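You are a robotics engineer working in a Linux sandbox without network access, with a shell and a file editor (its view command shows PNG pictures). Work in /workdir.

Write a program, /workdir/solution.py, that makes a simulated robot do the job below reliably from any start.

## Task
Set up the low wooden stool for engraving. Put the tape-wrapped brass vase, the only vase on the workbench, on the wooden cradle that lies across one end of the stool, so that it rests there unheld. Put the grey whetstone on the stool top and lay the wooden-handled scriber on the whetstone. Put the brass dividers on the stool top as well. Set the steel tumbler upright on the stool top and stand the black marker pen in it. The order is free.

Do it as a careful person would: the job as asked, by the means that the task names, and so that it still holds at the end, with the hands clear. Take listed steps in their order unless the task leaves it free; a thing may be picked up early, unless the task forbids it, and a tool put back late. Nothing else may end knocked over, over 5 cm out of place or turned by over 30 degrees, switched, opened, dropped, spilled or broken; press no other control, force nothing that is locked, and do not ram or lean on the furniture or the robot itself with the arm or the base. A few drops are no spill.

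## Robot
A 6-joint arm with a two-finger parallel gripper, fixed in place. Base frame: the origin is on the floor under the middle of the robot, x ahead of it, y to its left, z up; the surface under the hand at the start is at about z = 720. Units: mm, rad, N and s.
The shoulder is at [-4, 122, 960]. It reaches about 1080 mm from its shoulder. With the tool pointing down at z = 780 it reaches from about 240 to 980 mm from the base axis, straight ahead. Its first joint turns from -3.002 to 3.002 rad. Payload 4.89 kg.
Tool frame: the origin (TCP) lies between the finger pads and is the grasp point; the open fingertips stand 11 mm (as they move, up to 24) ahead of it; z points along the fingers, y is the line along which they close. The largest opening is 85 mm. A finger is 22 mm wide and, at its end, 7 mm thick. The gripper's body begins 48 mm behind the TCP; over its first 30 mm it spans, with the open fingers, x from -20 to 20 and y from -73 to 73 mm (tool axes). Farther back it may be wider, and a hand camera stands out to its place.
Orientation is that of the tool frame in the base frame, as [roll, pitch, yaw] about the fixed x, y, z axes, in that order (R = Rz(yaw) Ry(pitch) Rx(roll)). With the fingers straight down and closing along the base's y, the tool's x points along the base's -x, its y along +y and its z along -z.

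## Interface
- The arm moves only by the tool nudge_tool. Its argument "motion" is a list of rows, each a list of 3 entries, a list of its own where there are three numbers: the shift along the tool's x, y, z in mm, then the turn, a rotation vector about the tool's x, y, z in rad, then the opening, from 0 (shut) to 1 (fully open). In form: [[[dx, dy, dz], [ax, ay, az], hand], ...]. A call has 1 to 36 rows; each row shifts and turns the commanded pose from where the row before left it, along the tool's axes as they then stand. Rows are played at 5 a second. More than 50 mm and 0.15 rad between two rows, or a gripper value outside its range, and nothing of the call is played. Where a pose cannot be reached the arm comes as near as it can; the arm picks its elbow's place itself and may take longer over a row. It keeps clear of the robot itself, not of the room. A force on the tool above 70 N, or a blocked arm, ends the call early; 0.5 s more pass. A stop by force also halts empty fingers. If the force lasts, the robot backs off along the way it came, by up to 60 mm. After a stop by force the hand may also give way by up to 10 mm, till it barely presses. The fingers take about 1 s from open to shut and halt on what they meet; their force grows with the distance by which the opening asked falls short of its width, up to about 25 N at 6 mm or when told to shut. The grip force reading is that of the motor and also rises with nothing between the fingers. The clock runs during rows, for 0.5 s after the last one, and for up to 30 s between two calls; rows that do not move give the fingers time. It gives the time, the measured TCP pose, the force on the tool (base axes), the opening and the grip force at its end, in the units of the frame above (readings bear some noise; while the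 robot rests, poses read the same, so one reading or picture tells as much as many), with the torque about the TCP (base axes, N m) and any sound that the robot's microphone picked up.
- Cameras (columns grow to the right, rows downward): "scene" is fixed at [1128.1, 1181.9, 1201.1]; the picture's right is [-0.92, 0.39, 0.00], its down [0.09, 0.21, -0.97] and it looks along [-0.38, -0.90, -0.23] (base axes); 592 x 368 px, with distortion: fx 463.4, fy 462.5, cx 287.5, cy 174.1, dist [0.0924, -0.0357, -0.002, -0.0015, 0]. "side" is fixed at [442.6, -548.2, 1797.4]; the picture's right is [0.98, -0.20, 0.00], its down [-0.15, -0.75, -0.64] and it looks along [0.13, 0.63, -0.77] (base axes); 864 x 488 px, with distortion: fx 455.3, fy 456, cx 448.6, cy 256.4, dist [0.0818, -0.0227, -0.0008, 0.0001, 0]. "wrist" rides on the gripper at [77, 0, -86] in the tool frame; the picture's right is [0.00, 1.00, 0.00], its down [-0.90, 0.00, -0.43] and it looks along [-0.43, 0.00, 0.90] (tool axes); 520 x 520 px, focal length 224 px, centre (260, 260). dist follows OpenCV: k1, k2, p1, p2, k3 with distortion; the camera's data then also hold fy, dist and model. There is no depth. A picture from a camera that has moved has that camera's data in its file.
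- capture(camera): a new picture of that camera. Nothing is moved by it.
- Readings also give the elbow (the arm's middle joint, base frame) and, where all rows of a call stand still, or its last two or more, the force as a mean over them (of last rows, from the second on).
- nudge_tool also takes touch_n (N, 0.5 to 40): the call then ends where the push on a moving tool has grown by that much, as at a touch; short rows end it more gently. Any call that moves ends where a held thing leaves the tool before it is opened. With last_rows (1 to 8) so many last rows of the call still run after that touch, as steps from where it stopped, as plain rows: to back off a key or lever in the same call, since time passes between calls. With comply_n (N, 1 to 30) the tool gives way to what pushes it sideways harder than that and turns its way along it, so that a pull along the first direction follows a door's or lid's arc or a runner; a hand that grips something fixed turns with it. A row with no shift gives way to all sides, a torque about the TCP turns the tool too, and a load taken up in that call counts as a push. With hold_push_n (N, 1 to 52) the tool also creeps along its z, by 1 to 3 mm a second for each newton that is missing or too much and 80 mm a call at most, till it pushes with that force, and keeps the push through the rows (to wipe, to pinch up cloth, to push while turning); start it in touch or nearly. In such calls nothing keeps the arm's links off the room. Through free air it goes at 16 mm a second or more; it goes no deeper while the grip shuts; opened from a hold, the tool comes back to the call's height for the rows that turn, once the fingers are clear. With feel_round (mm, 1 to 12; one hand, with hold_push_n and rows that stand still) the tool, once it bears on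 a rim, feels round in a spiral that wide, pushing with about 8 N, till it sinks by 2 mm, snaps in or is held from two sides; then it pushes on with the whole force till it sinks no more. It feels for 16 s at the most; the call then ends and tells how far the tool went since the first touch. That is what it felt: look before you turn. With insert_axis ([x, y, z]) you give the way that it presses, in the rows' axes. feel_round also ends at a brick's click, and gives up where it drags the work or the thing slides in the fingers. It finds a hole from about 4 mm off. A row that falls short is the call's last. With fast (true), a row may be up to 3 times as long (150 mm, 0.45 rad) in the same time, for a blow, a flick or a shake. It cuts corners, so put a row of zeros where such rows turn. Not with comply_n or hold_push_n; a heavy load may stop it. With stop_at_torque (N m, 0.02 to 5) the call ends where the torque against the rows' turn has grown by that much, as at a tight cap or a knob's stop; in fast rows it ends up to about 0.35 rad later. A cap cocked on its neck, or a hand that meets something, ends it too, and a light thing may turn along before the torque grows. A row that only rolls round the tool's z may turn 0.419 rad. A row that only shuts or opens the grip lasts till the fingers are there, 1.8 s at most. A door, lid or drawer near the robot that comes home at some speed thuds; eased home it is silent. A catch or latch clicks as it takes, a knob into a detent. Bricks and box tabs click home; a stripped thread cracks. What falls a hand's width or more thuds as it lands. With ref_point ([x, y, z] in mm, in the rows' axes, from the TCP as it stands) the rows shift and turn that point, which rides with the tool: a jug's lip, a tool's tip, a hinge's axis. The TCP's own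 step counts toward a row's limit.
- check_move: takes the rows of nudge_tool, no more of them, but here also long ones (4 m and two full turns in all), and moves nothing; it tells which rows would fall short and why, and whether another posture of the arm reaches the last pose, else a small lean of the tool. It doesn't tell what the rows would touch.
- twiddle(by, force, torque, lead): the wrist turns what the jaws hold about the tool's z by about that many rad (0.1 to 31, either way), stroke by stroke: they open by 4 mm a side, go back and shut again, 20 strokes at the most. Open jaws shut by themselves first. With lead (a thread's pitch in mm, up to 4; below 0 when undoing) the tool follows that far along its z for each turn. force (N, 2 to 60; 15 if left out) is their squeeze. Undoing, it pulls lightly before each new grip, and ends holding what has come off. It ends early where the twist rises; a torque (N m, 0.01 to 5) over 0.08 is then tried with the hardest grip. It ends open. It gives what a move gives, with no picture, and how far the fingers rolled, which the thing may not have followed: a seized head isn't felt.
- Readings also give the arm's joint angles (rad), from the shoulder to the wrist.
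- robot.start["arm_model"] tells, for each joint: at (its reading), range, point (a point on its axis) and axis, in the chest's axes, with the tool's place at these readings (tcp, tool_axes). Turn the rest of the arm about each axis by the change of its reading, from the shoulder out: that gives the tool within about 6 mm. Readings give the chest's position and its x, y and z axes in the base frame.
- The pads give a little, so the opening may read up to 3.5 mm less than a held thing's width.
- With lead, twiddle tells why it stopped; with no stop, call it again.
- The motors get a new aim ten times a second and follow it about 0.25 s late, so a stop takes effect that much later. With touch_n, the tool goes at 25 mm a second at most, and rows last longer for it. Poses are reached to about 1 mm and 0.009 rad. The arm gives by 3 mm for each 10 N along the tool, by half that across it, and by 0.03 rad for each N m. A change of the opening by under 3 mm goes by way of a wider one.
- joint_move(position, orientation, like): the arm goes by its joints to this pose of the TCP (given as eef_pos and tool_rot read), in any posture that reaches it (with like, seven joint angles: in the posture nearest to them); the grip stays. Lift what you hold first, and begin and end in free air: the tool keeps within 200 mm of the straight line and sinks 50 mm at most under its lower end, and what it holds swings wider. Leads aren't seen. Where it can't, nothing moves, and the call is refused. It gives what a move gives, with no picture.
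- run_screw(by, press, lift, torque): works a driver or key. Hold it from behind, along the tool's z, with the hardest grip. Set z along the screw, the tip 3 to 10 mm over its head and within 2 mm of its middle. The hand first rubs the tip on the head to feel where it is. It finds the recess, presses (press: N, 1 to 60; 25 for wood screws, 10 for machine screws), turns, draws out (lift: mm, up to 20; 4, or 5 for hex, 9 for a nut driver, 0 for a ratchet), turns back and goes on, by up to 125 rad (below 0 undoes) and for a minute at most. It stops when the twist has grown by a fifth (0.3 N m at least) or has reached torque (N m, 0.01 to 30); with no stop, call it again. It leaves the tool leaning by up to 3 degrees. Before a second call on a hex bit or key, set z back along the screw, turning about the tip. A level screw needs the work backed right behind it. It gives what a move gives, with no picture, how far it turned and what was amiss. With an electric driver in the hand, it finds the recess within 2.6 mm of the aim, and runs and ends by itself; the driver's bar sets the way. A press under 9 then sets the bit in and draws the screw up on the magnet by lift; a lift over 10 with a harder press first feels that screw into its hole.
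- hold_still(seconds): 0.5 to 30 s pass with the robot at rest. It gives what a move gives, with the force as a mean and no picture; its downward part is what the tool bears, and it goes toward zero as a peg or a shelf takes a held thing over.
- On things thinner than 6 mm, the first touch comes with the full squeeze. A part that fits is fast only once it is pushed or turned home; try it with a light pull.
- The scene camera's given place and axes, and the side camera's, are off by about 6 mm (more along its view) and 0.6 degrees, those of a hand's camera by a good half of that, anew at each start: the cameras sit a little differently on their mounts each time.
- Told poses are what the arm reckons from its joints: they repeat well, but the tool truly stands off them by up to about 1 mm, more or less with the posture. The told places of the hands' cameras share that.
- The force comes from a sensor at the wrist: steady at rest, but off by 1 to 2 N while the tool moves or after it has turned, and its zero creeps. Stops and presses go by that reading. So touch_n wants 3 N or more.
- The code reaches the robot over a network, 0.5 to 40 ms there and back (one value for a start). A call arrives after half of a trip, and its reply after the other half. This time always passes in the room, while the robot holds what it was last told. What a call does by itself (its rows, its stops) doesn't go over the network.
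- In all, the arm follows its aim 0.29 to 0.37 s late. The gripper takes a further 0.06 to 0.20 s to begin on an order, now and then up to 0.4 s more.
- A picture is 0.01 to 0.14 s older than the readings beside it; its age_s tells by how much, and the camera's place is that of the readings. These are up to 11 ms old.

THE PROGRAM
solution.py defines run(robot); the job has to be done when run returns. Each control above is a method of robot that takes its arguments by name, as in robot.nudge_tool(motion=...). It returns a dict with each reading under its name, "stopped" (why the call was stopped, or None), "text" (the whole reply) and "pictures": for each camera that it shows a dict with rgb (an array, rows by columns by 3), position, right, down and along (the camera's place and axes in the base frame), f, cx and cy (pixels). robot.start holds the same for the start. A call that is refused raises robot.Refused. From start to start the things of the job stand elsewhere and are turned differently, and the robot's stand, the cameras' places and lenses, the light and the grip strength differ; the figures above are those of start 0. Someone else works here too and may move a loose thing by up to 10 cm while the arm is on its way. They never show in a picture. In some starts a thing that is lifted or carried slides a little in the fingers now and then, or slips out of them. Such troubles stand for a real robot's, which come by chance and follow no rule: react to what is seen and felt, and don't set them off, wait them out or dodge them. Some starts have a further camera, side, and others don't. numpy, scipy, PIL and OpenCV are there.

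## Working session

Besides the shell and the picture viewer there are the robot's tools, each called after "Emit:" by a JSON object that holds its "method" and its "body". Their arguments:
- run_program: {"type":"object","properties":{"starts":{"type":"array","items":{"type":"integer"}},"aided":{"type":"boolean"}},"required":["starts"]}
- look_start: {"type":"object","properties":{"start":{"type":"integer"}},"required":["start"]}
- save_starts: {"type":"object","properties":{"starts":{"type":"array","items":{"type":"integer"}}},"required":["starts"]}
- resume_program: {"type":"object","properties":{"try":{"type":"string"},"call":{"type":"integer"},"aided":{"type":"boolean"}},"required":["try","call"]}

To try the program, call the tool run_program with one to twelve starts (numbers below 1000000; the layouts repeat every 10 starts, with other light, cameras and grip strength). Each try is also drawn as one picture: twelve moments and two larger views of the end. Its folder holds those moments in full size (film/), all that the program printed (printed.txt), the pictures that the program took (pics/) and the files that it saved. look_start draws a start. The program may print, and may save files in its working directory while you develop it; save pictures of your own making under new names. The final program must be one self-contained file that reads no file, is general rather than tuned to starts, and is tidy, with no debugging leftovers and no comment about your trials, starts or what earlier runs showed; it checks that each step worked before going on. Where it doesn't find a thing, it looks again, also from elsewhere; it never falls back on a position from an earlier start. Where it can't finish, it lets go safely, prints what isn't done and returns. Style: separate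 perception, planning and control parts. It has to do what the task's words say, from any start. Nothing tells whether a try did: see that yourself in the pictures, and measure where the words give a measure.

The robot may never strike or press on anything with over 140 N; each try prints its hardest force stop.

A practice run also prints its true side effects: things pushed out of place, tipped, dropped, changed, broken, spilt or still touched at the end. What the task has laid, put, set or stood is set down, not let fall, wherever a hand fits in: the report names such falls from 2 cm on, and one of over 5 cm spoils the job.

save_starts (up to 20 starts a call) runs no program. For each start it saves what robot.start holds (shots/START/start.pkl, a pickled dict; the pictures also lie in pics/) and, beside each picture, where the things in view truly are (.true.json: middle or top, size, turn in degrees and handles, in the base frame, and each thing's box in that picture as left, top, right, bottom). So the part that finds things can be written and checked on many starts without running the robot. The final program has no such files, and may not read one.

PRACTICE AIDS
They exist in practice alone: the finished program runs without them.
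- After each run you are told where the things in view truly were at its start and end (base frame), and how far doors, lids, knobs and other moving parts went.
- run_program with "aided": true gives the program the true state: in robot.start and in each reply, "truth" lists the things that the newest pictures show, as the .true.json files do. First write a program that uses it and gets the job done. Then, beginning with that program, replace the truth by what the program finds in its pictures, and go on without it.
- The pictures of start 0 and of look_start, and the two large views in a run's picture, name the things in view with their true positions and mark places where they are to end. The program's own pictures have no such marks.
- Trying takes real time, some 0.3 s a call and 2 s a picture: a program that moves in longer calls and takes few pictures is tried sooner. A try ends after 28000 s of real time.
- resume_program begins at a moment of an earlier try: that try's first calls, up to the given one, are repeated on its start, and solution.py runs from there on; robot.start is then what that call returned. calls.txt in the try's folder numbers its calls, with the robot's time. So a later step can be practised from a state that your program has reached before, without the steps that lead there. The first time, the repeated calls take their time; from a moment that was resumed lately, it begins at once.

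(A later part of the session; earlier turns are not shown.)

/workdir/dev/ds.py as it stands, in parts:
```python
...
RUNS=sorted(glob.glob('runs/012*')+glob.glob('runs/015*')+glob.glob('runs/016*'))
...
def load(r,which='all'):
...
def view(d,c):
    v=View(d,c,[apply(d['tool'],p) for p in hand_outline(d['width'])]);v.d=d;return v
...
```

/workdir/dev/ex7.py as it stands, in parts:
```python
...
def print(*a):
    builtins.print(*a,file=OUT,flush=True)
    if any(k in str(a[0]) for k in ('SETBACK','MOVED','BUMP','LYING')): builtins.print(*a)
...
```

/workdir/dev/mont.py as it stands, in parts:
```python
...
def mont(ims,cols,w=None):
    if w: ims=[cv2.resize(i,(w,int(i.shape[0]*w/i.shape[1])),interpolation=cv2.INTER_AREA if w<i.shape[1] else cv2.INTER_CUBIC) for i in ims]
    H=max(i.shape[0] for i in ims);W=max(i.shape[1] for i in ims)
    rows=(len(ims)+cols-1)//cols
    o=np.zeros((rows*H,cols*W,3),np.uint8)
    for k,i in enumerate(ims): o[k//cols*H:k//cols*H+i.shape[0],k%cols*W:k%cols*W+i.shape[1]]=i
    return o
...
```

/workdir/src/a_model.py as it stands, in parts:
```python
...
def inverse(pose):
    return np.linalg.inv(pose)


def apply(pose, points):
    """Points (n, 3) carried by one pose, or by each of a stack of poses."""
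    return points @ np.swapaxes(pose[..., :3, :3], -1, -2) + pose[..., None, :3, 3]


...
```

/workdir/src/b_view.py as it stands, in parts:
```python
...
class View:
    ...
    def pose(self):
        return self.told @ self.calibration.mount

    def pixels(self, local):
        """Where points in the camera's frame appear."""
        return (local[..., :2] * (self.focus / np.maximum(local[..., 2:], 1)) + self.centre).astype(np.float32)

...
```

```bash
cd /workdir && cat src/c_plan.py
```

```text
# ======================================================================================
# Planning
# ======================================================================================

SHOULDER = np.array([60.0, 0.0, 960.0])
UPPER_ARM, FOREARM, WRIST_SIDE, WRIST_AHEAD, WRIST_TO_TCP = 425.0, 392.0, 134.0, 100.0, 242.0
JOINT_LOW = np.array([-2.8, -1.3, 0.3, -1.05, 0.2, -2.95])  # the swing's limits hold for its size
JOINT_HIGH = np.array([2.8, 1.8, 2.72, 4.6, 2.88, 2.95])
FLANGE = turn("x", -np.pi / 2) @ turn("z", np.pi)
FINGERS_DOWN = turn("y", np.pi)
FULL_OPENING = 85.0
OWN_MARGIN = 28.0  # the arm keeps this far from itself and its stand
STAND = [(Box((-130, 157), (-220, 128), (0, 797)), np.eye(4)),
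         (Lathe([(797, 76), (900, 62), (1030, 62)]), shift(*SHOULDER[:2])),
         (Lathe([(797, 30), (2000, 30)]), shift(-95, -172))]


def arm_frames(joints):
    """Poses of shoulder, elbow, the two wrist joints and the tool, for joint angles (..., 6)."""
    pan, lift, bend, pitch, swing, roll = np.moveaxis(joints, -1, 0)
    shoulder = shift(*SHOULDER) @ turn("z", pan) @ turn("y", lift)
    elbow = shoulder @ shift(z=UPPER_ARM) @ turn("y", bend)
    wrist = elbow @ shift(z=FOREARM) @ turn("y", -pitch)
    knuckle = wrist @ shift(WRIST_AHEAD, WRIST_SIDE) @ turn("x", -swing)
    return shoulder, elbow, wrist, knuckle, knuckle @ FLANGE @ turn("z", roll) @ shift(z=WRIST_TO_TCP)


def solve_joints(tools, flipped):
    """Joint angles for tool poses, elbow up, and whether each is in reach.

    The unflipped wrist suits a hand that points down; the flipped one holds a level hand low over the bench.
    """
    centre = tools[..., :3, 3] - WRIST_TO_TCP * tools[..., :3, 2] - SHOULDER
    span = np.maximum(np.hypot(centre[..., 0], centre[..., 1]), WRIST_SIDE)
    pan = wrap(np.arctan2(centre[..., 1], centre[..., 0]) - np.arcsin(WRIST_SIDE / span))
    local = turn("z", -pan) @ tools
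    swing = np.arccos(np.clip(local[..., 1, 2], -1, 1))
    slope = np.arctan2(-local[..., 0, 2], -local[..., 2, 2]) + np.pi * flipped
    side = -1 if flipped else 1
    out = np.sqrt(span ** 2 - WRIST_SIDE ** 2) - WRIST_AHEAD * np.cos(slope)
    rise = centre[..., 2] + WRIST_AHEAD * np.sin(slope)
    bend = np.arccos(np.clip((out ** 2 + rise ** 2 - UPPER_ARM ** 2 - FOREARM ** 2) / (2 * UPPER_ARM * FOREARM), -1, 1))
    lift = np.arctan2(out, rise) - np.arctan2(FOREARM * np.sin(bend), UPPER_ARM + FOREARM * np.cos(bend))
    pitch = wrap(lift + bend - slope - 1.8) + 1.8
    roll = heading(inverse(turn("y", slope) @ turn("x", -side * swing) @ FLANGE) @ local)
    joints = np.stack([pan, lift, bend, pitch, swing, roll], -1)
    reached = (span > WRIST_SIDE + 25) & ((joints > JOINT_LOW) & (joints < JOINT_HIGH)).all(-1)
    return joints * (1, 1, 1, 1, side, 1), reached


def balls(start, end, radius, count):
    """A link as a row of spheres (x, y, z, radius)."""
    return np.c_[np.linspace(start, end, count), np.full(count, radius)]


def fingertip_reach(opening):
    """How far the fingertips stand ahead of the TCP."""
    return np.sqrt(57.15 ** 2 - (opening / 2 - 6) ** 2) - 33.15


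def finger_balls(opening):
    tip, side = fingertip_reach(opening), opening / 2
    parts = []
    for x, y in itertools.product((-1, 1), repeat=2):
        parts += [balls((7 * x, (side + 4) * y, tip - 4), (7 * x, (side + 7) * y, tip - 38), 4.5, 5),
                  balls((8 * x, (side + 23) * y, tip - 49), (8 * x, (57 + 0.1 * side) * y, tip - 96), 9, 4)]
    return np.vstack(parts)


def hand_outline(opening):
    """Corners, in the tool frame, of the parts of the hand that its camera sees."""
    tip, side = fingertip_reach(opening), opening / 2
    palm = Box((-22, 22), (-75, 75), (-110, -60)).corners()
    finger = Box((-11, 11), (side, side + 9), (tip - 45, tip)).corners()
    links = np.r_[Box((-18, 18), (side + 1, side + 26), (tip - 60, tip - 40)).corners(), Box((-18, 18), (15, 75), (-90, -64)).corners()]
    return [palm] + [part * (1, mirror, 1) for part in (finger, links) for mirror in (1, -1)]


UPPER_ARM_BALLS = np.vstack([balls((0, 138, 0), (0, 138, UPPER_ARM), 56, 8), balls((0, 0, UPPER_ARM), (0, 70, UPPER_ARM), 60, 2)])
FOREARM_BALLS = balls((0, 7, 60), (0, 7, FOREARM), 44, 8)
WRIST_BALLS = np.vstack([balls((0, -20, 0), (0, 100, 0), 44, 4), balls((-20, WRIST_SIDE, 0), (70, WRIST_SIDE, 0), 44, 3)])
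HAND_BALLS = np.vstack([balls((0, 0, -262), (0, 0, -135), 43, 5), balls((0, -22, -68), (0, 22, -68), 20, 3),
                        balls((0, -24, -95), (0, 24, -95), 22, 3), balls((26, 0, -114), (-26, 0, -114), 14, 2),
                        balls((55, 0, -116), (66, 0, -110), 8, 2), balls((83, -7, -101), (83, 7, -101), 18, 2),
                        *(balls((-47, y, -114), (-47, y, -95), 11, 2) for y in (-8, 8))])


def carried(frames, spheres):
    """Spheres placed by a stack of frames: (poses, spheres, 4)."""
    centres = apply(frames, spheres[:, :3])
    return np.concatenate([centres, np.broadcast_to(spheres[:, 3:], centres.shape[:-1] + (1,))], -1)


def gap_to(solids, spheres, floor=-np.inf):
    """Least distance, for each pose, from its spheres to the solids and to a level floor."""
    gap = (spheres[..., 2] - spheres[..., 3]).min(-1) - floor
    for shape, pose in solids:
        gap = np.minimum(gap, (shape.distance(apply(inverse(pose), spheres[..., :3])) - spheres[..., 3]).min(-1))
    return gap


def gap_between(first, second):
    apart = np.linalg.norm(first[:, :, None, :3] - second[:, None, :, :3], axis=-1)
    return (apart - first[:, :, None, 3] - second[:, None, :, 3]).min((1, 2))


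@dataclass
class Hold:
    """A thing in the hand: its pose in the tool frame, and whether it has to stay upright."""
    name: str
    pose: np.ndarray
    upright: bool = False


@dataclass
class Space:
    """The room that the robot has, with a given wrist posture, opening and load."""
    world: World
    flipped: bool
    opening: float
    hold: Hold = None
    touching: tuple = None  # what fingers and load may meet; if given, they may meet the bench too

    def __post_init__(self):
        self.fingers = finger_balls(self.opening)
        if self.hold:
            hull = apply(self.hold.pose, SHAPES[self.hold.name].hull())
            self.fingers = np.vstack([self.fingers, np.c_[hull, np.zeros(len(hull))]])

    def solids(self, without=()):
        without = (*without, self.hold and self.hold.name)
        return [(SHAPES[n], p) for n, p in self.world.poses.items() if n not in without] + self.world.clutter

    def room(self, tools):
        """Clearance at each tool pose; far below zero where the pose is out of reach."""
        joints, reached = solve_joints(tools, self.flipped)
        room = np.full(len(tools), -1000.0)
        if reached.any():
            room[reached] = self.room_at(joints[reached])
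        return room

    def room_at(self, joints):
        shoulder, elbow, wrist, _, tool = arm_frames(joints)
        upper, fore = carried(shoulder, UPPER_ARM_BALLS), carried(elbow, FOREARM_BALLS)
        wrist, hand, fingers = carried(wrist, WRIST_BALLS), carried(tool, HAND_BALLS), carried(tool, self.fingers)
        outer = np.concatenate([wrist, hand, fingers], 1)
        own = np.min([gap_to(STAND, outer), gap_to(STAND[2:], upper), gap_between(outer, upper[:, :8]),
                      gap_between(outer[:, len(WRIST_BALLS) + 3:], fore) + 12], 0)
        body = gap_to(self.solids(), np.concatenate([upper, fore, wrist, hand], 1), self.world.bench)
        if self.touching is None:
            tips = gap_to(self.solids(), fingers, self.world.bench)
        else:
            tips = gap_to(self.solids(self.touching), fingers) + 4
        return np.min([4 * (own - OWN_MARGIN), body, tips], 0)


def straight(start, end, count=None):
    """Tool poses on the straight way from one pose to another."""
    rotations = Rotation.from_matrix([start[:3, :3], end[:3, :3]])
    count = count or 2 + int(max(distance(start, end) / 12, (rotations[0].inv() * rotations[1]).magnitude() / 0.04))
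    poses = np.tile(np.eye(4), (count, 1, 1))
    poses[:, :3, :3] = Slerp([0, 1], rotations)(np.linspace(0, 1, count)).as_matrix()
    poses[:, :3, 3] = np.linspace(start[:3, 3], end[:3, 3], count)
    return poses


def sweep(space, start, end):
    """Tool poses from start to end: all joints move evenly, or, with an upright load, the hand only yaws."""
    first, last = solve_joints(np.array([start, end]), space.flipped)[0]
    count = 3 + int(np.abs(last - first) @ (40, 35, 25, 20, 12, 12))
    poses = arm_frames(np.linspace(first, last, count))[-1]
    if space.hold and space.hold.upright:
        wrists = apply(poses, -WRIST_TO_TCP * UP[None])[:, 0]
        by_joints = np.unwrap(heading(poses @ inverse(start)))[-1]
        yaw = by_joints + wrap(heading(end @ inverse(start)) - by_joints)
        poses = turn("z", np.linspace(0, yaw, count)) @ straight(start, turn("z", -yaw) @ end, count)
        poses[:, :3, 3] = wrists + WRIST_TO_TCP * poses[:, :3, 2]
    return poses


def passable(space, poses, margin):
    """Whether a leg keeps the margin (or, near its ends, the room that they have) and no joint jumps."""
    joints, reached = solve_joints(poses, space.flipped)
    if not reached.all() or np.abs(np.diff(joints, axis=0)).max() > 0.35:
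        return False
    first, last = space.room_at(joints[[0, -1]])
    way = np.r_[0, np.cumsum(np.linalg.norm(np.diff(poses[:, :3, 3], axis=0), axis=1))]
    needed = np.minimum(margin, np.minimum(first + 0.1 * way, last + 0.1 * (way[-1] - way)) - 3)
    return all((space.room_at(joints[::stride]) >= needed[::stride]).all() for stride in (9, 1))


def route(space, start, goal, detours=100, margin=25.0):
    """Legs (stacks of tool poses) of a short clear way from start to goal, or None."""
    def raised(pose):
        options = [(0, pose)]
        for height in (40, 90, 150, 210, 270, 330, 400, 480):
            higher = shift(z=height) @ pose
            if not passable(space, straight(pose, higher), margin):
                break
            if space.room(higher[None])[0] >= margin:
                options.append((height, higher))
        return options

    def legs(tops, middle):
        return [leg for leg in (straight(start, tops[0]), *middle, straight(tops[1], goal))
                if not np.allclose(leg[0], leg[-1], atol=1e-3)]

    for direct in (sweep(space, start, goal), straight(start, goal))[:1 + (distance(start, goal) < 150)]:
        if passable(space, direct, margin):
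            return [direct]
    pairs = sorted(itertools.product(raised(start), raised(goal)), 
                   key=lambda pair: pair[0][0] + pair[1][0] + 3 * max(pair[0][1][2, 3], pair[1][1][2, 3]))
    for (_, first), (_, last) in pairs[1:]:
        middle = sweep(space, first, last)
        if passable(space, middle, margin):
            return legs((first, last), [middle])
    chance = np.random.default_rng(0)
    for attempt in range(detours):
        (_, first), (_, last) = pairs[chance.integers(len(pairs))]
        between = sweep(space, first, last)
        via = between[int(len(between) * chance.uniform(0.2, 0.8))].copy()
        via[:3, :3] = turn("z", chance.normal(0, 0.5))[:3, :3] @ via[:3, :3]
        via[:3, 3] += chance.normal((0, 0, 60), 50 + attempt)
        if space.room(via[None])[0] >= margin:
            middle = [sweep(space, first, via), sweep(space, via, last)]
            if all(passable(space, leg, margin) for leg in middle):
                return legs((first, last), middle)
    return None


@dataclass
class Crossing:
    """A move by the joints that swings the level hand through the wrist's straight position, into its other posture."""
    joints: np.ndarray


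def crossings(flipped):
    """Joint angles (place, step, 6) along such swings, at places all round."""
    pan, lift, bend = np.array(list(itertools.product(np.arange(-1.2, 1.3, 0.2), (-0.1, 0.15, 0.4), (1.0, 1.3, 1.6, 1.9)))).T
    swings = np.linspace(0.4, -0.4, 7) * (-1 if flipped else 1)
    columns = pan[:, None], lift[:, None], bend[:, None], (lift + bend - np.pi / 2)[:, None], swings, 0.0
    return np.stack(np.broadcast_arrays(*columns), -1)


def journey(space, start, goal, flipped, detours=100):
    """A clear way from start, in the space's wrist posture, to goal in the given one; or None."""
    if flipped == space.flipped:
        return route(space, start, goal, detours)
    beyond = replace(space, flipped=flipped)
    swings = crossings(space.flipped)
    ends = arm_frames(swings[:, [0, -1]])[-1]
    cost = travel(solve_joints(start, space.flipped)[0], swings[:, 0]) + travel(swings[:, -1], solve_joints(goal, flipped)[0])
    cost += 0.02 * ends[:, 0, 2, 3]
    clear = (k for k in np.argsort(cost) if space.room_at(swings[k]).min() > 45)
    for k in itertools.islice(clear, 6):
        before = route(space, start, ends[k, 0], detours // 3)
        after = None if before is None else route(beyond, ends[k, 1], goal, detours // 3)
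        if after is not None:
            return [*before, Crossing(swings[k, -1]), *after]
    return None


def travel(joints, others):
    """A cost for the way that the joints have to go."""
    return np.abs(joints - others) @ (6, 4, 4, 3, 3, 3)


def first_journey(space, start, ends):
    """The first of these (tool pose, flipped) ends that can be got to, by its index, and the way there."""
    for detours, count in ((0, 10), (100, 4)):
        for index, end in enumerate(ends[:count]):
            way = journey(space, start, *end, detours)
            if way is not None:
                return index, way
    raise Setback("no clear way for the arm")
```

```bash
cd /workdir && cat src/c_task.py src/d_control.py dev/ex7.py dev/mont.py
```

```text
@dataclass
class Grasp:
    """A way to take a thing. `tool` and `ready` (where the last approach begins) are in the thing's frame."""
    tool: np.ndarray
    ready: np.ndarray
    opening: float          # before the fingers shut
    width: float            # once they have shut
    release: float          # to let go
    cost: float
    grounded: bool = False  # the fingertips feel for the support first

    def hold(self, name):
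        return Hold(name, inverse(self.tool), upright=name in ("vase", "tumbler"))


SPINS = np.radians(np.arange(-180, 180, 10))


def from_the_side(height, dip, depth, camera_up=True):
    """The tool at a round thing's axis, pointing along x and down by dip degrees, with the axis that deep in the hand."""
    return shift(z=height) @ turn("y", np.radians(dip - 90)) @ turn("z", np.pi * camera_up) @ FINGERS_DOWN @ shift(z=depth)


def vase_grasps():
    """By the stem, level and deep in the hand so that the belly rests on the fingers; failing that, aslant."""
    kinds = [(from_the_side(72, 0, 23), 33, 0), (from_the_side(75, 20, 0, False), 28, 60),
             (from_the_side(71, 27, -5, False), 28, 70), (from_the_side(274, 35, -4, False), 33, 140)]
    for (hand, width, cost), spin in itertools.product(kinds, SPINS):
        yield Grasp(turn("z", spin) @ hand, turn("z", spin) @ shift(-95, 0, 20) @ hand, 66, width, 66, cost)


def tumbler_grasps():
    """Round the narrow lower part, so that it seats in the fingers; failing that, by the rim with one finger inside."""
    for (height, dip, depth), spin in itertools.product(((42, 15, 2), (44, 22, -3)), SPINS):
        hand = from_the_side(height, dip, depth)
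        yield Grasp(turn("z", spin) @ hand, turn("z", spin) @ shift(-85, 0, 25) @ hand, FULL_OPENING, 70, FULL_OPENING, dip - 15)
    for spin, lean, flip in itertools.product(SPINS[::2], (0, 15, -15, 30, -30), (0, np.pi)):
        tool = (turn("z", spin) @ shift(0, 38.6, 96 + abs(lean) / 6) @ turn("x", -0.08) @ turn("y", np.radians(lean))
                @ turn("z", flip) @ FINGERS_DOWN @ shift(z=-12))
        yield Grasp(tool, shift(z=75) @ tool, 30, 7, 24, 80 + 0.3 * abs(lean))


def lying_grasps(name):
    """From above, across a thing that lies along its x. The pen is taken aslant, by its cap, to be stood up."""
    places, leans, opening, width = {"whetstone": ((0, -12, 12), (0, 15, -15, 28, -28), 82, 52),
                                     "scriber": ((-14, -24), (0, 15, -15, 28, -28), 38, 12),
                                     "dividers": ((-22, -8, -36), (0, 15, -15, 28, -28), 50, 18),
                                     "pen": ((36, 28), (45, 38, 52), 42, 17)}[name]
    grounded = name != "whetstone"
    for place, lean, flip, squeezed in itertools.product(places, leans, (0, np.pi), (False, True)):
        tip = 1 - REST_HEIGHT[name] + 11 * abs(np.sin(np.radians(lean))) + (0 if grounded else 4)
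        tool = (shift(place, 0, tip) @ turn("y", np.radians(lean)) @ turn("z", flip) @ FINGERS_DOWN
                @ shift(z=-fingertip_reach(width)))
        cost = 0.4 * abs(lean - leans[0]) + 0.6 * abs(place - places[0]) + 12 * squeezed
        yield Grasp(tool, shift(z=60) @ tool, width + 15 if squeezed else opening, width, width + 15, cost, grounded)


def grasps(name):
    return list(vase_grasps() if name == "vase" else tumbler_grasps() if name == "tumbler" else lying_grasps(name))


SUPPORT = {"vase": "cradle", "whetstone": "stool", "scriber": "whetstone", "dividers": "stool", "tumbler": "stool",
           "pen": "tumbler"}
LAYOUT = {"whetstone": (-135, 50), "dividers": (-80, -72), "tumbler": (-12, 14)}  # on the stool top, where it is free


def free_spots(world, name, count=5):
    """The best free places on the stool top, as (pose, cost)."""
    turns = (0,) if name == "tumbler" else (0, 0.35, -0.35, np.pi / 2)
    options = np.array(list(itertools.product(range(-120, 121, 15), range(-120, 121, 15), turns)))
    local = turn("z", options[:, 2])
    local[:, :3, 3] = np.c_[options[:, :2] + LAYOUT[name], np.full(len(local), REST_HEIGHT[name])]
    hull = SHAPES[name].hull()
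    from_edge = (STOOL_HALF - np.abs(apply(local, hull)[..., :2])).min((1, 2))
    poses = world.poses["stool"] @ local
    others = [(SHAPES[n], p) for n, p in world.poses.items() if n not in (name, "stool")]
    gap = gap_to(others, carried(poses, np.c_[hull, np.zeros(len(hull))]))
    cost = 0.15 * np.hypot(*options[:, :2].T) + 12 * np.abs(options[:, 2]) + 2 * np.maximum(0, 30 - gap)
    return [(poses[k], cost[k]) for k in np.argsort(cost) if from_edge[k] >= 20 and gap[k] >= 10][:count]


def goals(world, name):
    """Poses in which a thing may be set down, with their costs."""
    base = world.poses[SUPPORT[name]]
    if name == "vase":
        options = [(base @ turn("z", spin), 0) for spin in SPINS]
    elif name == "tumbler":
        options = [(pose @ turn("z", spin), cost) for pose, cost in free_spots(world, name, 3) for spin in SPINS[::2]]
    elif name == "pen":
        options = [(base @ turn("z", spin) @ shift(foot, 0, TUMBLER_FLOOR + 2) @ turn("y", -np.pi / 2 + np.radians(lean))
                    @ shift(PEN_HALF), 0.5 * lean) for spin in SPINS[::2] for foot, lean in ((-5, 9), (-12, 14), (-17, 19))]
    else:
        on_top = base @ shift(z=REST_HEIGHT["whetstone"] + REST_HEIGHT[name])
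        spots = [(on_top, 0)] if name == "scriber" else free_spots(world, name)
        options = [(pose @ turn("z", flip), cost) for pose, cost in spots for flip in (0, np.pi)]
    poses, costs = zip(*options)
    return np.array(poses), np.array(costs, float)


def rate(*checks):
    """Cost of each candidate from its (space, tool poses, clearance needed) checks; infinite where one fails."""
    joints = solve_joints(checks[0][1], checks[0][0].flipped)[0]
    joints[:, 4] = np.abs(joints[:, 4])
    slack = np.minimum(joints - JOINT_LOW, JOINT_HIGH - joints)
    cost = 40 * np.maximum(0, 0.35 - slack).sum(-1) + 1.5 * np.abs(joints[:, 5])
    for space, tools, needed in checks:
        alive = np.flatnonzero(np.isfinite(cost))
        spare = space.room(tools[alive]) - needed
        cost[alive] += np.where(spare < 0, np.inf, 0.7 * np.maximum(0, 15 - spare))
    return cost


HOVER = {"pen": 135.0, "vase": 60.0, "tumbler": 55.0}  # how far over its goal a thing arrives, if not by the usual height
USUAL_HOVER = 45.0
LIFT = 45.0


@dataclass
class Place:
    """A way to set a thing down: the tool at the goal, above it, and withdrawn afterwards."""
    cost: float
    flipped: bool
    there: np.ndarray
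    above: np.ndarray
    away: np.ndarray


def plan_places(world, joints, hold, grasp):
    """Ways to set the held thing down, coming from these joint angles, best first."""
    poses, preference = goals(world, hold.name)
    there = poses @ inverse(hold.pose)
    above = shift(z=HOVER.get(hold.name, USUAL_HOVER)) @ there
    sideways = grasp.width > 25 and hold.upright
    away = there @ inverse(grasp.tool) @ grasp.ready if sideways else shift(z=80) @ there
    places = []
    for flipped in (False, True)[:1 + sideways]:
        cost = preference + travel(joints, solve_joints(there, flipped)[0]) + rate(
            (Space(world, flipped, grasp.release, hold, (SUPPORT[hold.name], "stool")), there, 3),
            (Space(world, flipped, grasp.width, hold), above, 8),
            (Space(world, flipped, grasp.release, touching=(hold.name,)), away, 8))
        places += [Place(cost[k], flipped, there[k], above[k], away[k]) for k in np.flatnonzero(np.isfinite(cost))]
    return sorted(places, key=lambda place: place.cost)


def plan_grasp(world, start, start_flipped, name):
    """The best grasp, and the wrist posture for it, that can be got to and lets the thing be carried to a goal."""
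    pose, options = world.poses[name], grasps(name)
    under = [n for n in ("stool", "whetstone") if n != name and n in world.poses and rests_on(world, pose, n)]
    rest = replace(world, poses={n: p for n, p in world.poses.items() if n != name})
    takes = []
    for flipped, opening in itertools.product((False, True)[:1 + (name in ("vase", "tumbler"))], {g.opening for g in options}):
        group = [grasp for grasp in options if grasp.opening == opening]
        tools, ready = pose @ np.array([(grasp.tool, grasp.ready) for grasp in group]).swapaxes(0, 1)
        cost = rate((Space(world, flipped, opening, touching=(name, *under)), tools, 2),
                    (Space(world, flipped, opening), ready, 6), (Space(rest, flipped, opening), shift(z=70) @ tools, 6))
        takes += [(cost[k] + group[k].cost, group[k], flipped) for k in np.flatnonzero(np.isfinite(cost))]
    takes.sort(key=lambda take: take[0])
    for detours, batch in itertools.product((0, 100), range(0, min(len(takes), 48), 8)):
        plans = [(cost + place.cost, grasp, flipped, place) for cost, grasp, flipped in takes[batch:batch + 8]
                 for place in plan_places(world, solve_joints(pose @ grasp.tool, flipped)[0], grasp.hold(name), grasp)[:1]]
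        for _, grasp, flipped, place in sorted(plans, key=lambda plan: plan[0])[:2 if detours else 8]:
            laden, empty = Space(world, flipped, grasp.width, grasp.hold(name)), Space(world, start_flipped, grasp.opening)
            if (journey(laden, shift(z=LIFT) @ pose @ grasp.tool, place.above, place.flipped, detours) is not None
                    and journey(empty, start, pose @ grasp.ready, flipped) is not None):
                return grasp, flipped
    raise Setback(f"no way to take the {name}")


def rests_on(world, pose, name):
    """Whether the pose is over the top of that box-shaped thing."""
    local, top = apply(inverse(world.poses[name]), pose[None, :3, 3])[0], SHAPES[name].high
    return bool((np.abs(local[:2]) < top[:2]).all() and -4 < local[2] - top[2] < 70)


def survey_poses():
    """Tool poses that show the reachable bench from well above: a near ring and, on the way back, a far one."""
    def ring(radius, height, lean, azimuths):
        return [shift(*SHOULDER[:2], height) @ turn("z", np.radians(azimuth)) @ shift(radius)
                @ turn("y", -np.radians(lean)) @ FINGERS_DOWN for azimuth in azimuths]
    return ring(540, 1150, -10, (88, 62)) + ring(420, 1150, 0, (35, 5, -25, -55)) + ring(720, 1220, 10, (-35, -10, 15, 40, 65))


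CAMERA_ON_TOOL = shift(77, 0, -86) @ turn("y", -0.443) @ turn("z", np.pi / 2)


def plan_views(space, joints, target, reach, without=()):
    """(Tool pose, flipped) pairs that show a point from about that far off with nothing in between, best first."""
    options = np.array(list(itertools.product(SPINS[::2], np.radians((0, 15, 30, 45)), (1.0, 1.25))))
    cameras = shift(*target) @ turn("z", options[:, 0]) @ turn("y", -options[:, 1]) @ FINGERS_DOWN @ turn("z", np.pi / 2)
    cameras[:, :3, 3] -= reach * options[:, 2:] * cameras[:, :3, 2]
    tools = cameras @ turn("x", -0.25) @ inverse(CAMERA_ON_TOOL)
    sightlines = np.linspace(target + 25 * UP, cameras[:, :3, 3], 16, axis=1)
    hidden = gap_to(space.solids(without), np.concatenate([sightlines, np.full((len(tools), 16, 1), 12)], -1)) < 0
    preference = 14 * options[:, 1] + 30 * (options[:, 2] - 1) + 100 * hidden
    views = []
    for flipped in (False, True):
        cost = preference + rate((replace(space, flipped=flipped), tools, 20)) + travel(joints, solve_joints(tools, flipped)[0])
        views += [(cost[k] + 25 * flipped, tools[k], flipped) for k in np.flatnonzero(np.isfinite(cost))]
    return [view[1:] for view in sorted(views, key=lambda view: view[0])]


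# ======================================================================================
# Control
# ======================================================================================

class Arm:
    """Plays planned ways on the robot and keeps its latest readings."""
    MAX_ROWS = 36

    def __init__(self, robot):
        self.robot, self.state = robot, robot.start
        self.order = min(FULL_OPENING, self.state["width"])
        self.aim = self.tool  # the commanded pose, from which rows count; a push can hold the tool off it

    @property
    def tool(self):
        pose = shift(*self.state["eef_pos"])
        pose[:3, :3] = Rotation.from_euler("xyz", self.state["tool_rot"]).as_matrix()
        return pose

    @property
    def width(self):
        return self.state["width"]

    @property
    def joints(self):
        return np.delete(self.state["joint angles"], 2)

    @property
    def flipped(self):
        return bool(self.joints[4] < 0)

    def play(self, poses, **options):
        """One call through these poses; returns why it was stopped, if it was."""
        steps = inverse(np.array([self.aim, *poses[:-1]])) @ np.array(poses)
        turns = Rotation.from_matrix(steps[:, :3, :3]).as_rotvec()
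        rows = [[step[:3, 3].tolist(), by.tolist(), self.order / FULL_OPENING] for step, by in zip(steps, turns)]
        try:
            self.state = self.robot.nudge_tool(motion=rows, **options)
        except self.robot.Refused as refusal:
            raise Setback(f"a move was refused: {refusal}") from refusal
        if not np.allclose(steps, np.eye(4)):
            self.aim = self.tool
        return self.state["stopped"]

    def paced(self, leg, pace):
        """The leg as calls of rows that speed up and slow down gently; pace is 1 for the top speed."""
        rotations = Rotation.from_matrix(leg[:, :3, :3])
        effort = np.max([np.linalg.norm(np.diff(leg[:, :3, 3], axis=0), axis=1) / 46,
                         (rotations[:-1].inv() * rotations[1:]).magnitude() / 0.135,
                         np.abs(wrap(np.diff(solve_joints(leg, self.flipped)[0], axis=0))).max(1) / 0.18], 0)
        way = np.r_[0, np.cumsum(effort / pace + 1e-6)]
        bounds = np.linspace(0, way[-1], 2 + int(way[-1] / (self.MAX_ROWS - 4)))
        for begin, end in zip(bounds, bounds[1:]):
            count = int(np.ceil(end - begin)) + 2
            speed = np.minimum(1, np.minimum(np.arange(1, count + 1), np.arange(count, 0, -1)) / 3)
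            marks = np.minimum(begin + (end - begin) * np.cumsum(speed) / speed.sum(), way[-1])
            poses = np.tile(np.eye(4), (count, 1, 1))
            poses[:, :3, :3] = Slerp(way, rotations)(marks).as_matrix()
            poses[:, :3, 3] = np.transpose([np.interp(marks, way, leg[:, k, 3]) for k in range(3)])
            yield list(poses)

    def follow(self, way, pace=1.0):
        for by_joints, legs in itertools.groupby(way, key=lambda leg: isinstance(leg, Crossing)):
            if by_joints:
                self.cross(next(legs))
            else:
                self.glide(legs, pace)

    def cross(self, crossing):
        goal = arm_frames(crossing.joints)[-1]
        try:
            self.state = self.robot.joint_move(position=goal[:3, 3].tolist(), orientation=roll_pitch_yaw(goal),
                                               like=np.insert(crossing.joints, 2, 0).tolist())
        except self.robot.Refused as refusal:
            raise Setback(f"a move was refused: {refusal}") from refusal
        self.aim = self.tool
        if self.state["stopped"] or np.abs(self.joints - crossing.joints).max() > 0.15:
            raise Setback("the wrist did not reach its other posture")

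    def glide(self, legs, pace):
        calls = [[]]
        for poses in itertools.chain.from_iterable(self.paced(leg, pace) for leg in legs):
            if len(calls[-1]) + len(poses) > self.MAX_ROWS:
                calls.append([])
            calls[-1] += poses
        for poses in filter(None, calls):
            stopped = self.play(poses)
            if stopped:
                raise Setback(f"a move was stopped: {stopped}")
            if distance(self.tool, poses[-1]) > 8:
                raise Setback("a move fell short")

    def slide(self, goal, pace=0.5):
        self.glide([straight(self.aim, goal)], pace)

    def feel(self, goal, force=4.0, step=4.0):
        """Creep straight towards the goal; True if something was touched on the way."""
        count = int(np.clip(np.ceil(distance(self.aim, goal) / step), 1, self.MAX_ROWS))
        return bool(self.play(straight(self.aim, goal, count + 1)[1:], touch_n=force))

    def grip(self, opening, rows=2):
        self.order = float(np.clip(opening, 0, FULL_OPENING))
        self.play([self.aim] * rows)
        return self.width

    def load(self):
        """Mean force on the resting tool, in base axes."""
        self.state = self.robot.hold_still(seconds=0.6)
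        return np.array(self.state["wrist_force"])


np.set_printoptions(precision=1,suppress=True,linewidth=220)
import pickle,time,builtins
OUT=open('out.txt','w')
def print(*a):
    builtins.print(*a,file=OUT,flush=True)
    if any(k in str(a[0]) for k in ('SETBACK','MOVED','BUMP','LYING')): builtins.print(*a)
def truth_poses(things):
    P={}
    for t in things:
        n=t['name'];c=t.get('centre',t.get('top'));y=np.radians(t.get('yaw',0))
        if 'brass vase' in n: P['vase']=shift(c[0],c[1],c[2]-136.5)
        elif 'tumbler' in n: P['tumbler']=shift(c[0],c[1],c[2]-61)
        elif 'stool top' in n: P['stool']=shift(*c)@turn('z',y-np.pi/2)@shift(66)
        elif 'vase cradle' in n: P['cradle']=shift(*c)@turn('z',y-np.pi/2)@shift(-21,-2,19)
        elif 'whetstone' in n: P['whetstone']=shift(*c)@turn('z',y+np.pi/2)
        elif 'scriber' in n: P['scriber']=shift(*c)@turn('z',y)@shift(-2,0,1)
        elif 'brass dividers' in n: P['dividers']=shift(*c)@turn('z',y)
        elif 'marker pen' in n: P['pen']=shift(*c)@turn('z',y+np.pi/2)@shift(5.5)
    return P
FULL=1
KEY={'vase':'brass vase','pen':'marker pen','dividers':'brass div'}
def run(robot):
    a=Arm(robot);w=World();w.poses=truth_poses(robot.start['truth'])
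    LOG=[dict(p,cam=c,tag='start',tool=a.tool,truth=robot.start['truth'],width=a.width) for c,p in robot.start['pictures'].items()]
    cross=a.cross
    def cr(c):
        t=a.state['t'];cross(c);print('  cross',round(a.state['t']-t,1),a.joints-c.joints,a.width)
    a.cross=cr
    def show(tag):
        r=a.state
        print(' ',tag,r['t'],r['eef_pos'],'F',r['wrist_force'],'w',r['width'],r['grip_force'],(r['stopped'] or '')[:60])
    def look(name,tag,cam='wrist',hold=None):
        r=robot.capture(camera=cam)
        LOG.append(dict(r['pictures'][cam],cam=cam,tag=f'{name} {tag}',tool=a.tool,truth=r['truth'],width=a.width))
        P=truth_poses(r['truth'])
        for n,p in P.items():
            if n in w.poses and (n!=name or tag in('view','hover','ready')) and distance(p,w.poses[n])>5 and tag!='after': print('   MOVED',n,w.poses[n][:3,3],p[:3,3],'tool',a.tool[:3,3])
        tilt=0
        for t in r['truth']:
            if KEY.get(name,name) in t['name'] and name!='stool':
                tilt=t.get('tilt')
                if hold or tag=='after': print('     ',name,tag,t.get('centre'),t.get('yaw'),t.get('tilt'),'in hand',apply(inverse(a.tool),np.array([t['centre']]))[0] if hold else '')
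        w.poses.update(P);return tilt
    def go(goals,hold=None,pace=1):
        k,legs=first_journey(Space(w,a.flipped,a.width if hold else a.order,hold),a.aim,goals);a.follow(legs,pace);return k
    def view(name,reach,tag='view'):
        c=w.poses[name][:3,3]+UP*{'vase':140,'tumbler':70}.get(name,0)
        go(plan_views(Space(w,a.flipped,a.width),a.joints,c,reach,(name,'tumbler' if name=='pen' else '')));return look(name,tag)
    for k,p in enumerate(survey_poses()*FULL): go([(p,False)]);look('survey',k)
    if FULL: view('stool',400);view('cradle',300)
    def move(name):
        a.grip(85)
        tilt=view(name,330 if name=='vase' else 240) if FULL else 0
        if name in('vase','tumbler') and tilt>20 or name=='pen' and not rests_on(w,w.poses['tumbler'],'stool'): print('LYING');return True
        for _ in range(3):
            V=w.poses[name];t0=time.time();g,fl=plan_grasp(w,a.aim,a.flipped,name);a.order=g.opening;print(' grasp',name,g.cost,g.tool[:3,2],solve_joints(V@g.tool,fl)[0],round(time.time()-t0,1))
            go([(V@g.ready,fl)]);look(name,'ready')
            if distance(V,w.poses[name])<4:break
        P=V@g.tool
        if g.grounded:
            a.slide(shift(z=14)@P);a.feel(shift(z=-12)@P,4,2);show('touch');print('   planned',P[:3,3])
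            a.slide(a.tool@shift(z=fingertip_reach(g.opening)-fingertip_reach(g.width))@inverse(a.tool)@shift(z=1)@a.tool)
        elif a.feel(P,4,5): show('BUMP')
        a.grip(0,3);show('shut');hold=Hold(name,inverse(a.tool)@V,name in('vase','tumbler'));look(name,'shut',hold=hold)
        a.slide(shift(z=50)@a.aim,.3);show('up');look(name,'up',hold=hold)
        pl=plan_places(w,a.joints,hold,g);p=pl[go([(p.above,p.flipped) for p in pl],hold,.6)];there,away=p.there,p.away;show('over');look(name,'over',hold=hold)
        a.slide(shift(z=40 if name in('pen','vase','tumbler') else 20)@there,.3);a.feel(shift(z=-8)@there,3,2);show('touch');print('   planned',there[:3,3]);look(name,'down',hold=hold)
        a.grip(g.release,3);show('open');a.slide(away@inverse(there)@a.aim);look(name,'after')
        a.order=85
        if FULL: view(name,330 if name=='vase' else 240,'after')
    for name in (SUPPORT if FULL else ('vase','tumbler')):
        print('-----',name)
        for attempt in range(1+FULL):
            try:
                move(name);break
            except Setback as e:
                print('SETBACK',e,a.state['text'][-60:]);show('at');a.grip(85);a.load();look(name,'after','side' if 'side' in robot.start['pictures'] else 'scene')
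                for k,p in enumerate(survey_poses()[1:-1]*FULL):
                    try: go([(p,False)]);look(name,f'resurvey')
                    except Setback as e: print(e)
    a.grip(85)
    try: view('stool',400,'final');view('tumbler',200,'final')
    except Setback as e: print(e)
    pickle.dump(LOG,open('log.pkl','wb'))
import cv2,numpy as np,sys
def mont(ims,cols,w=None):
    if w: ims=[cv2.resize(i,(w,int(i.shape[0]*w/i.shape[1])),interpolation=cv2.INTER_AREA if w<i.shape[1] else cv2.INTER_CUBIC) for i in ims]
    H=max(i.shape[0] for i in ims);W=max(i.shape[1] for i in ims)
    rows=(len(ims)+cols-1)//cols
    o=np.zeros((rows*H,cols*W,3),np.uint8)
    for k,i in enumerate(ims): o[k//cols*H:k//cols*H+i.shape[0],k%cols*W:k%cols*W+i.shape[1]]=i
    return o
if __name__=='__main__':
    out,cols,w=sys.argv[1],int(sys.argv[2]),int(sys.argv[3])
    ims=[]
    for f in sys.argv[4:]:
        i=cv2.imread(f); cv2.putText(i,'/'.join(f.split('/')[-3:]).replace('pics/',''),(4,14),0,0.45,(0,255,255),1); ims.append(i)
    cv2.imwrite(out,mont(ims,cols,w or None))
```

View /workdir/start0/pics/000_side.png

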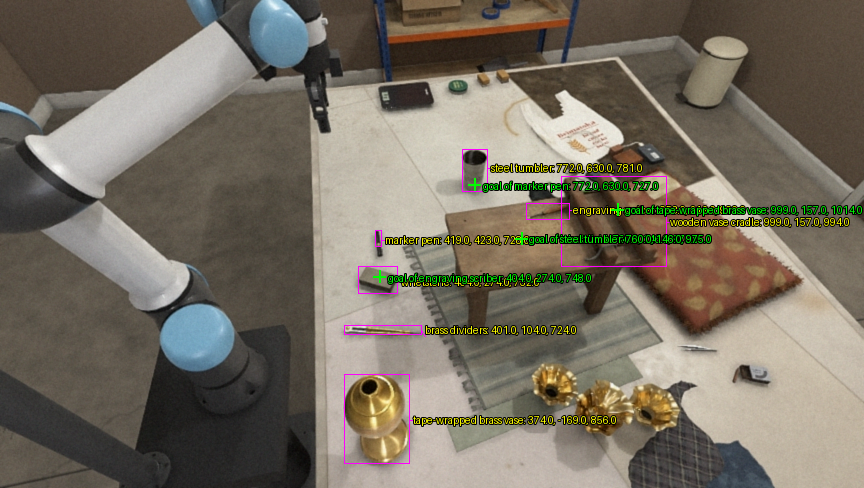

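```bash
cd /workdir && cat > tmp/m1.py <<'E'
exec(open('dev/ds.py').read())
for k,r in enumerate(RUNS): print(k,r)
L,c,b=load('runs/015_start8');S=[d for d in L if d['tag'].startswith('survey')]
cv2.imwrite('tmp/s8.png',mont([d['rgb'][:400,:,::-1] for d in S],4,420))
for t in S[3]['truth']: print(t)
E
python tmp/m1.py; ls shots shots/0 shots/0/pics
```

```text
0 runs/012_start1
1 runs/012_start7
2 runs/015_start15
3 runs/015_start3
4 runs/015_start6
5 runs/015_start8
6 runs/016_start10
7 runs/016_start12
8 runs/016_start14
9 runs/016_start9
{'name': 'tape-wrapped brass vase', 'centre': [452.0, 11.0, 856.0], 'size': [119.0, 119.0, 273.0], 'yaw': 45.0, 'tilt': 0, 'foot_top_z': [720.0, 993.0]}
{'name': 'wooden vase cradle', 'centre': [999.0, 258.0, 994.0], 'size': [275.0, 169.0, 38.0], 'yaw': 90.0, 'tilt': 0, 'foot_top_z': [975.0, 1013.0]}
{'name': 'whetstone', 'centre': [380.0, 261.0, 732.0], 'size': [52.0, 98.0, 25.0], 'yaw': -166.0, 'tilt': 0, 'foot_top_z': [720.0, 745.0]}
{'name': 'stool top', 'top': [760.0, 246.0, 975.0], 'size': [210.0, 280.0], 'yaw': 90.0}
{'name': 'engraving scriber', 'centre': [853.0, 312.0, 980.0], 'size': [124.0, 13.0, 13.0], 'yaw': -170.0, 'tilt': 2, 'foot_top_z': [972.0, 988.0]}
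{'name': 'brass dividers', 'centre': [269.0, 222.0, 724.0], 'size': [217.0, 23.0, 8.0], 'yaw': 115.0, 'tilt': 0, 'foot_top_z': [720.0, 728.0]}
{'name': 'steel tumbler', 'centre': [455.0, 687.0, 781.0], 'size': [83.0, 81.0, 122.0], 'yaw': 38.0, 'tilt': 0, 'foot_top_z': [720.0, 842.0]}
{'name': 'marker pen', 'centre': [419.0, 523.0, 728.0], 'size': [15.0, 15.0, 94.0], 'yaw': -180.0, 'tilt': 89, 'foot_top_z': [717.0, 738.0]}
shots:
0
1
10
11
12
13
14
15
16
17
18
19
2
3
4
6
7
8
9

shots/0:
pics
start.pkl

shots/0/pics:
000_scene.json
000_scene.png
000_scene.true.json
000_side.json
000_side.png
000_side.true.json
000_wrist.json
000_wrist.png
000_wrist.true.json
```

View /workdir/tmp/s8.png

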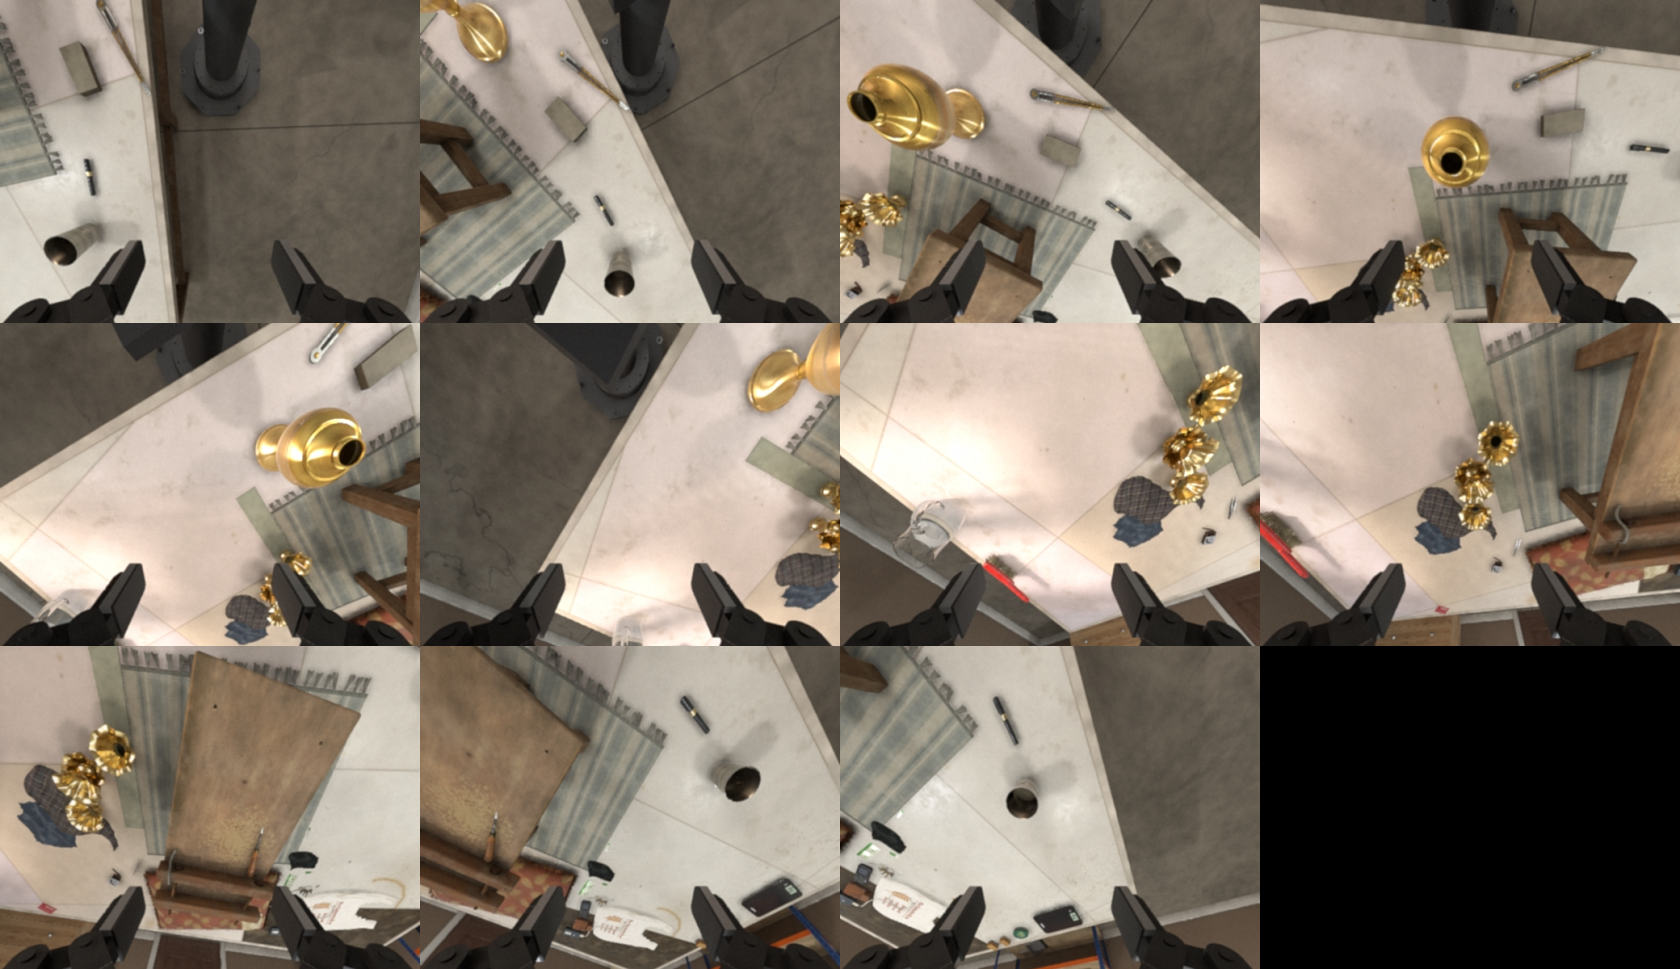

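```bash
cd /workdir && cat > tmp/m2.py <<'E'
exec(open('dev/ds.py').read())
ims=[]
for r in RUNS:
    L,c,b=load(r);S=[d for d in L if d['tag'].startswith('survey')];V=[view(d,c) for d in S]
    res=4;xs=np.arange(1400,-100,-res);ys=np.arange(1250,-1050,-res)
    g=np.stack(np.broadcast_arrays(xs[:,None],ys[None],740),-1).astype(float)
    best=np.zeros(g.shape[:2]);out=np.zeros(g.shape,np.uint8)
    for v in V:
        loc=apply(inverse(v.pose),g);px=v.pixels(loc)
        ok=cv2.remap(1-v.hand,px,None,cv2.INTER_NEAREST)*(loc[...,2]>0)
        w=ok/(1+np.linalg.norm(g[...,:2]-v.pose[:2,3],axis=-1))
        im=cv2.remap(v.d['rgb'][...,::-1],px,None,cv2.INTER_LINEAR)
        m=w>best;out[m]=im[m];best[m]=w[m]
    cv2.circle(out,(1250//res,1340//res),1000//res,(0,255,0),1)
    cv2.putText(out,r[5:],(5,15),0,.5,(0,255,255));ims.append(out)
cv2.imwrite('tmp/lay.png',mont(ims,3))
E
python tmp/m2.py
```

```text
(no output)
```

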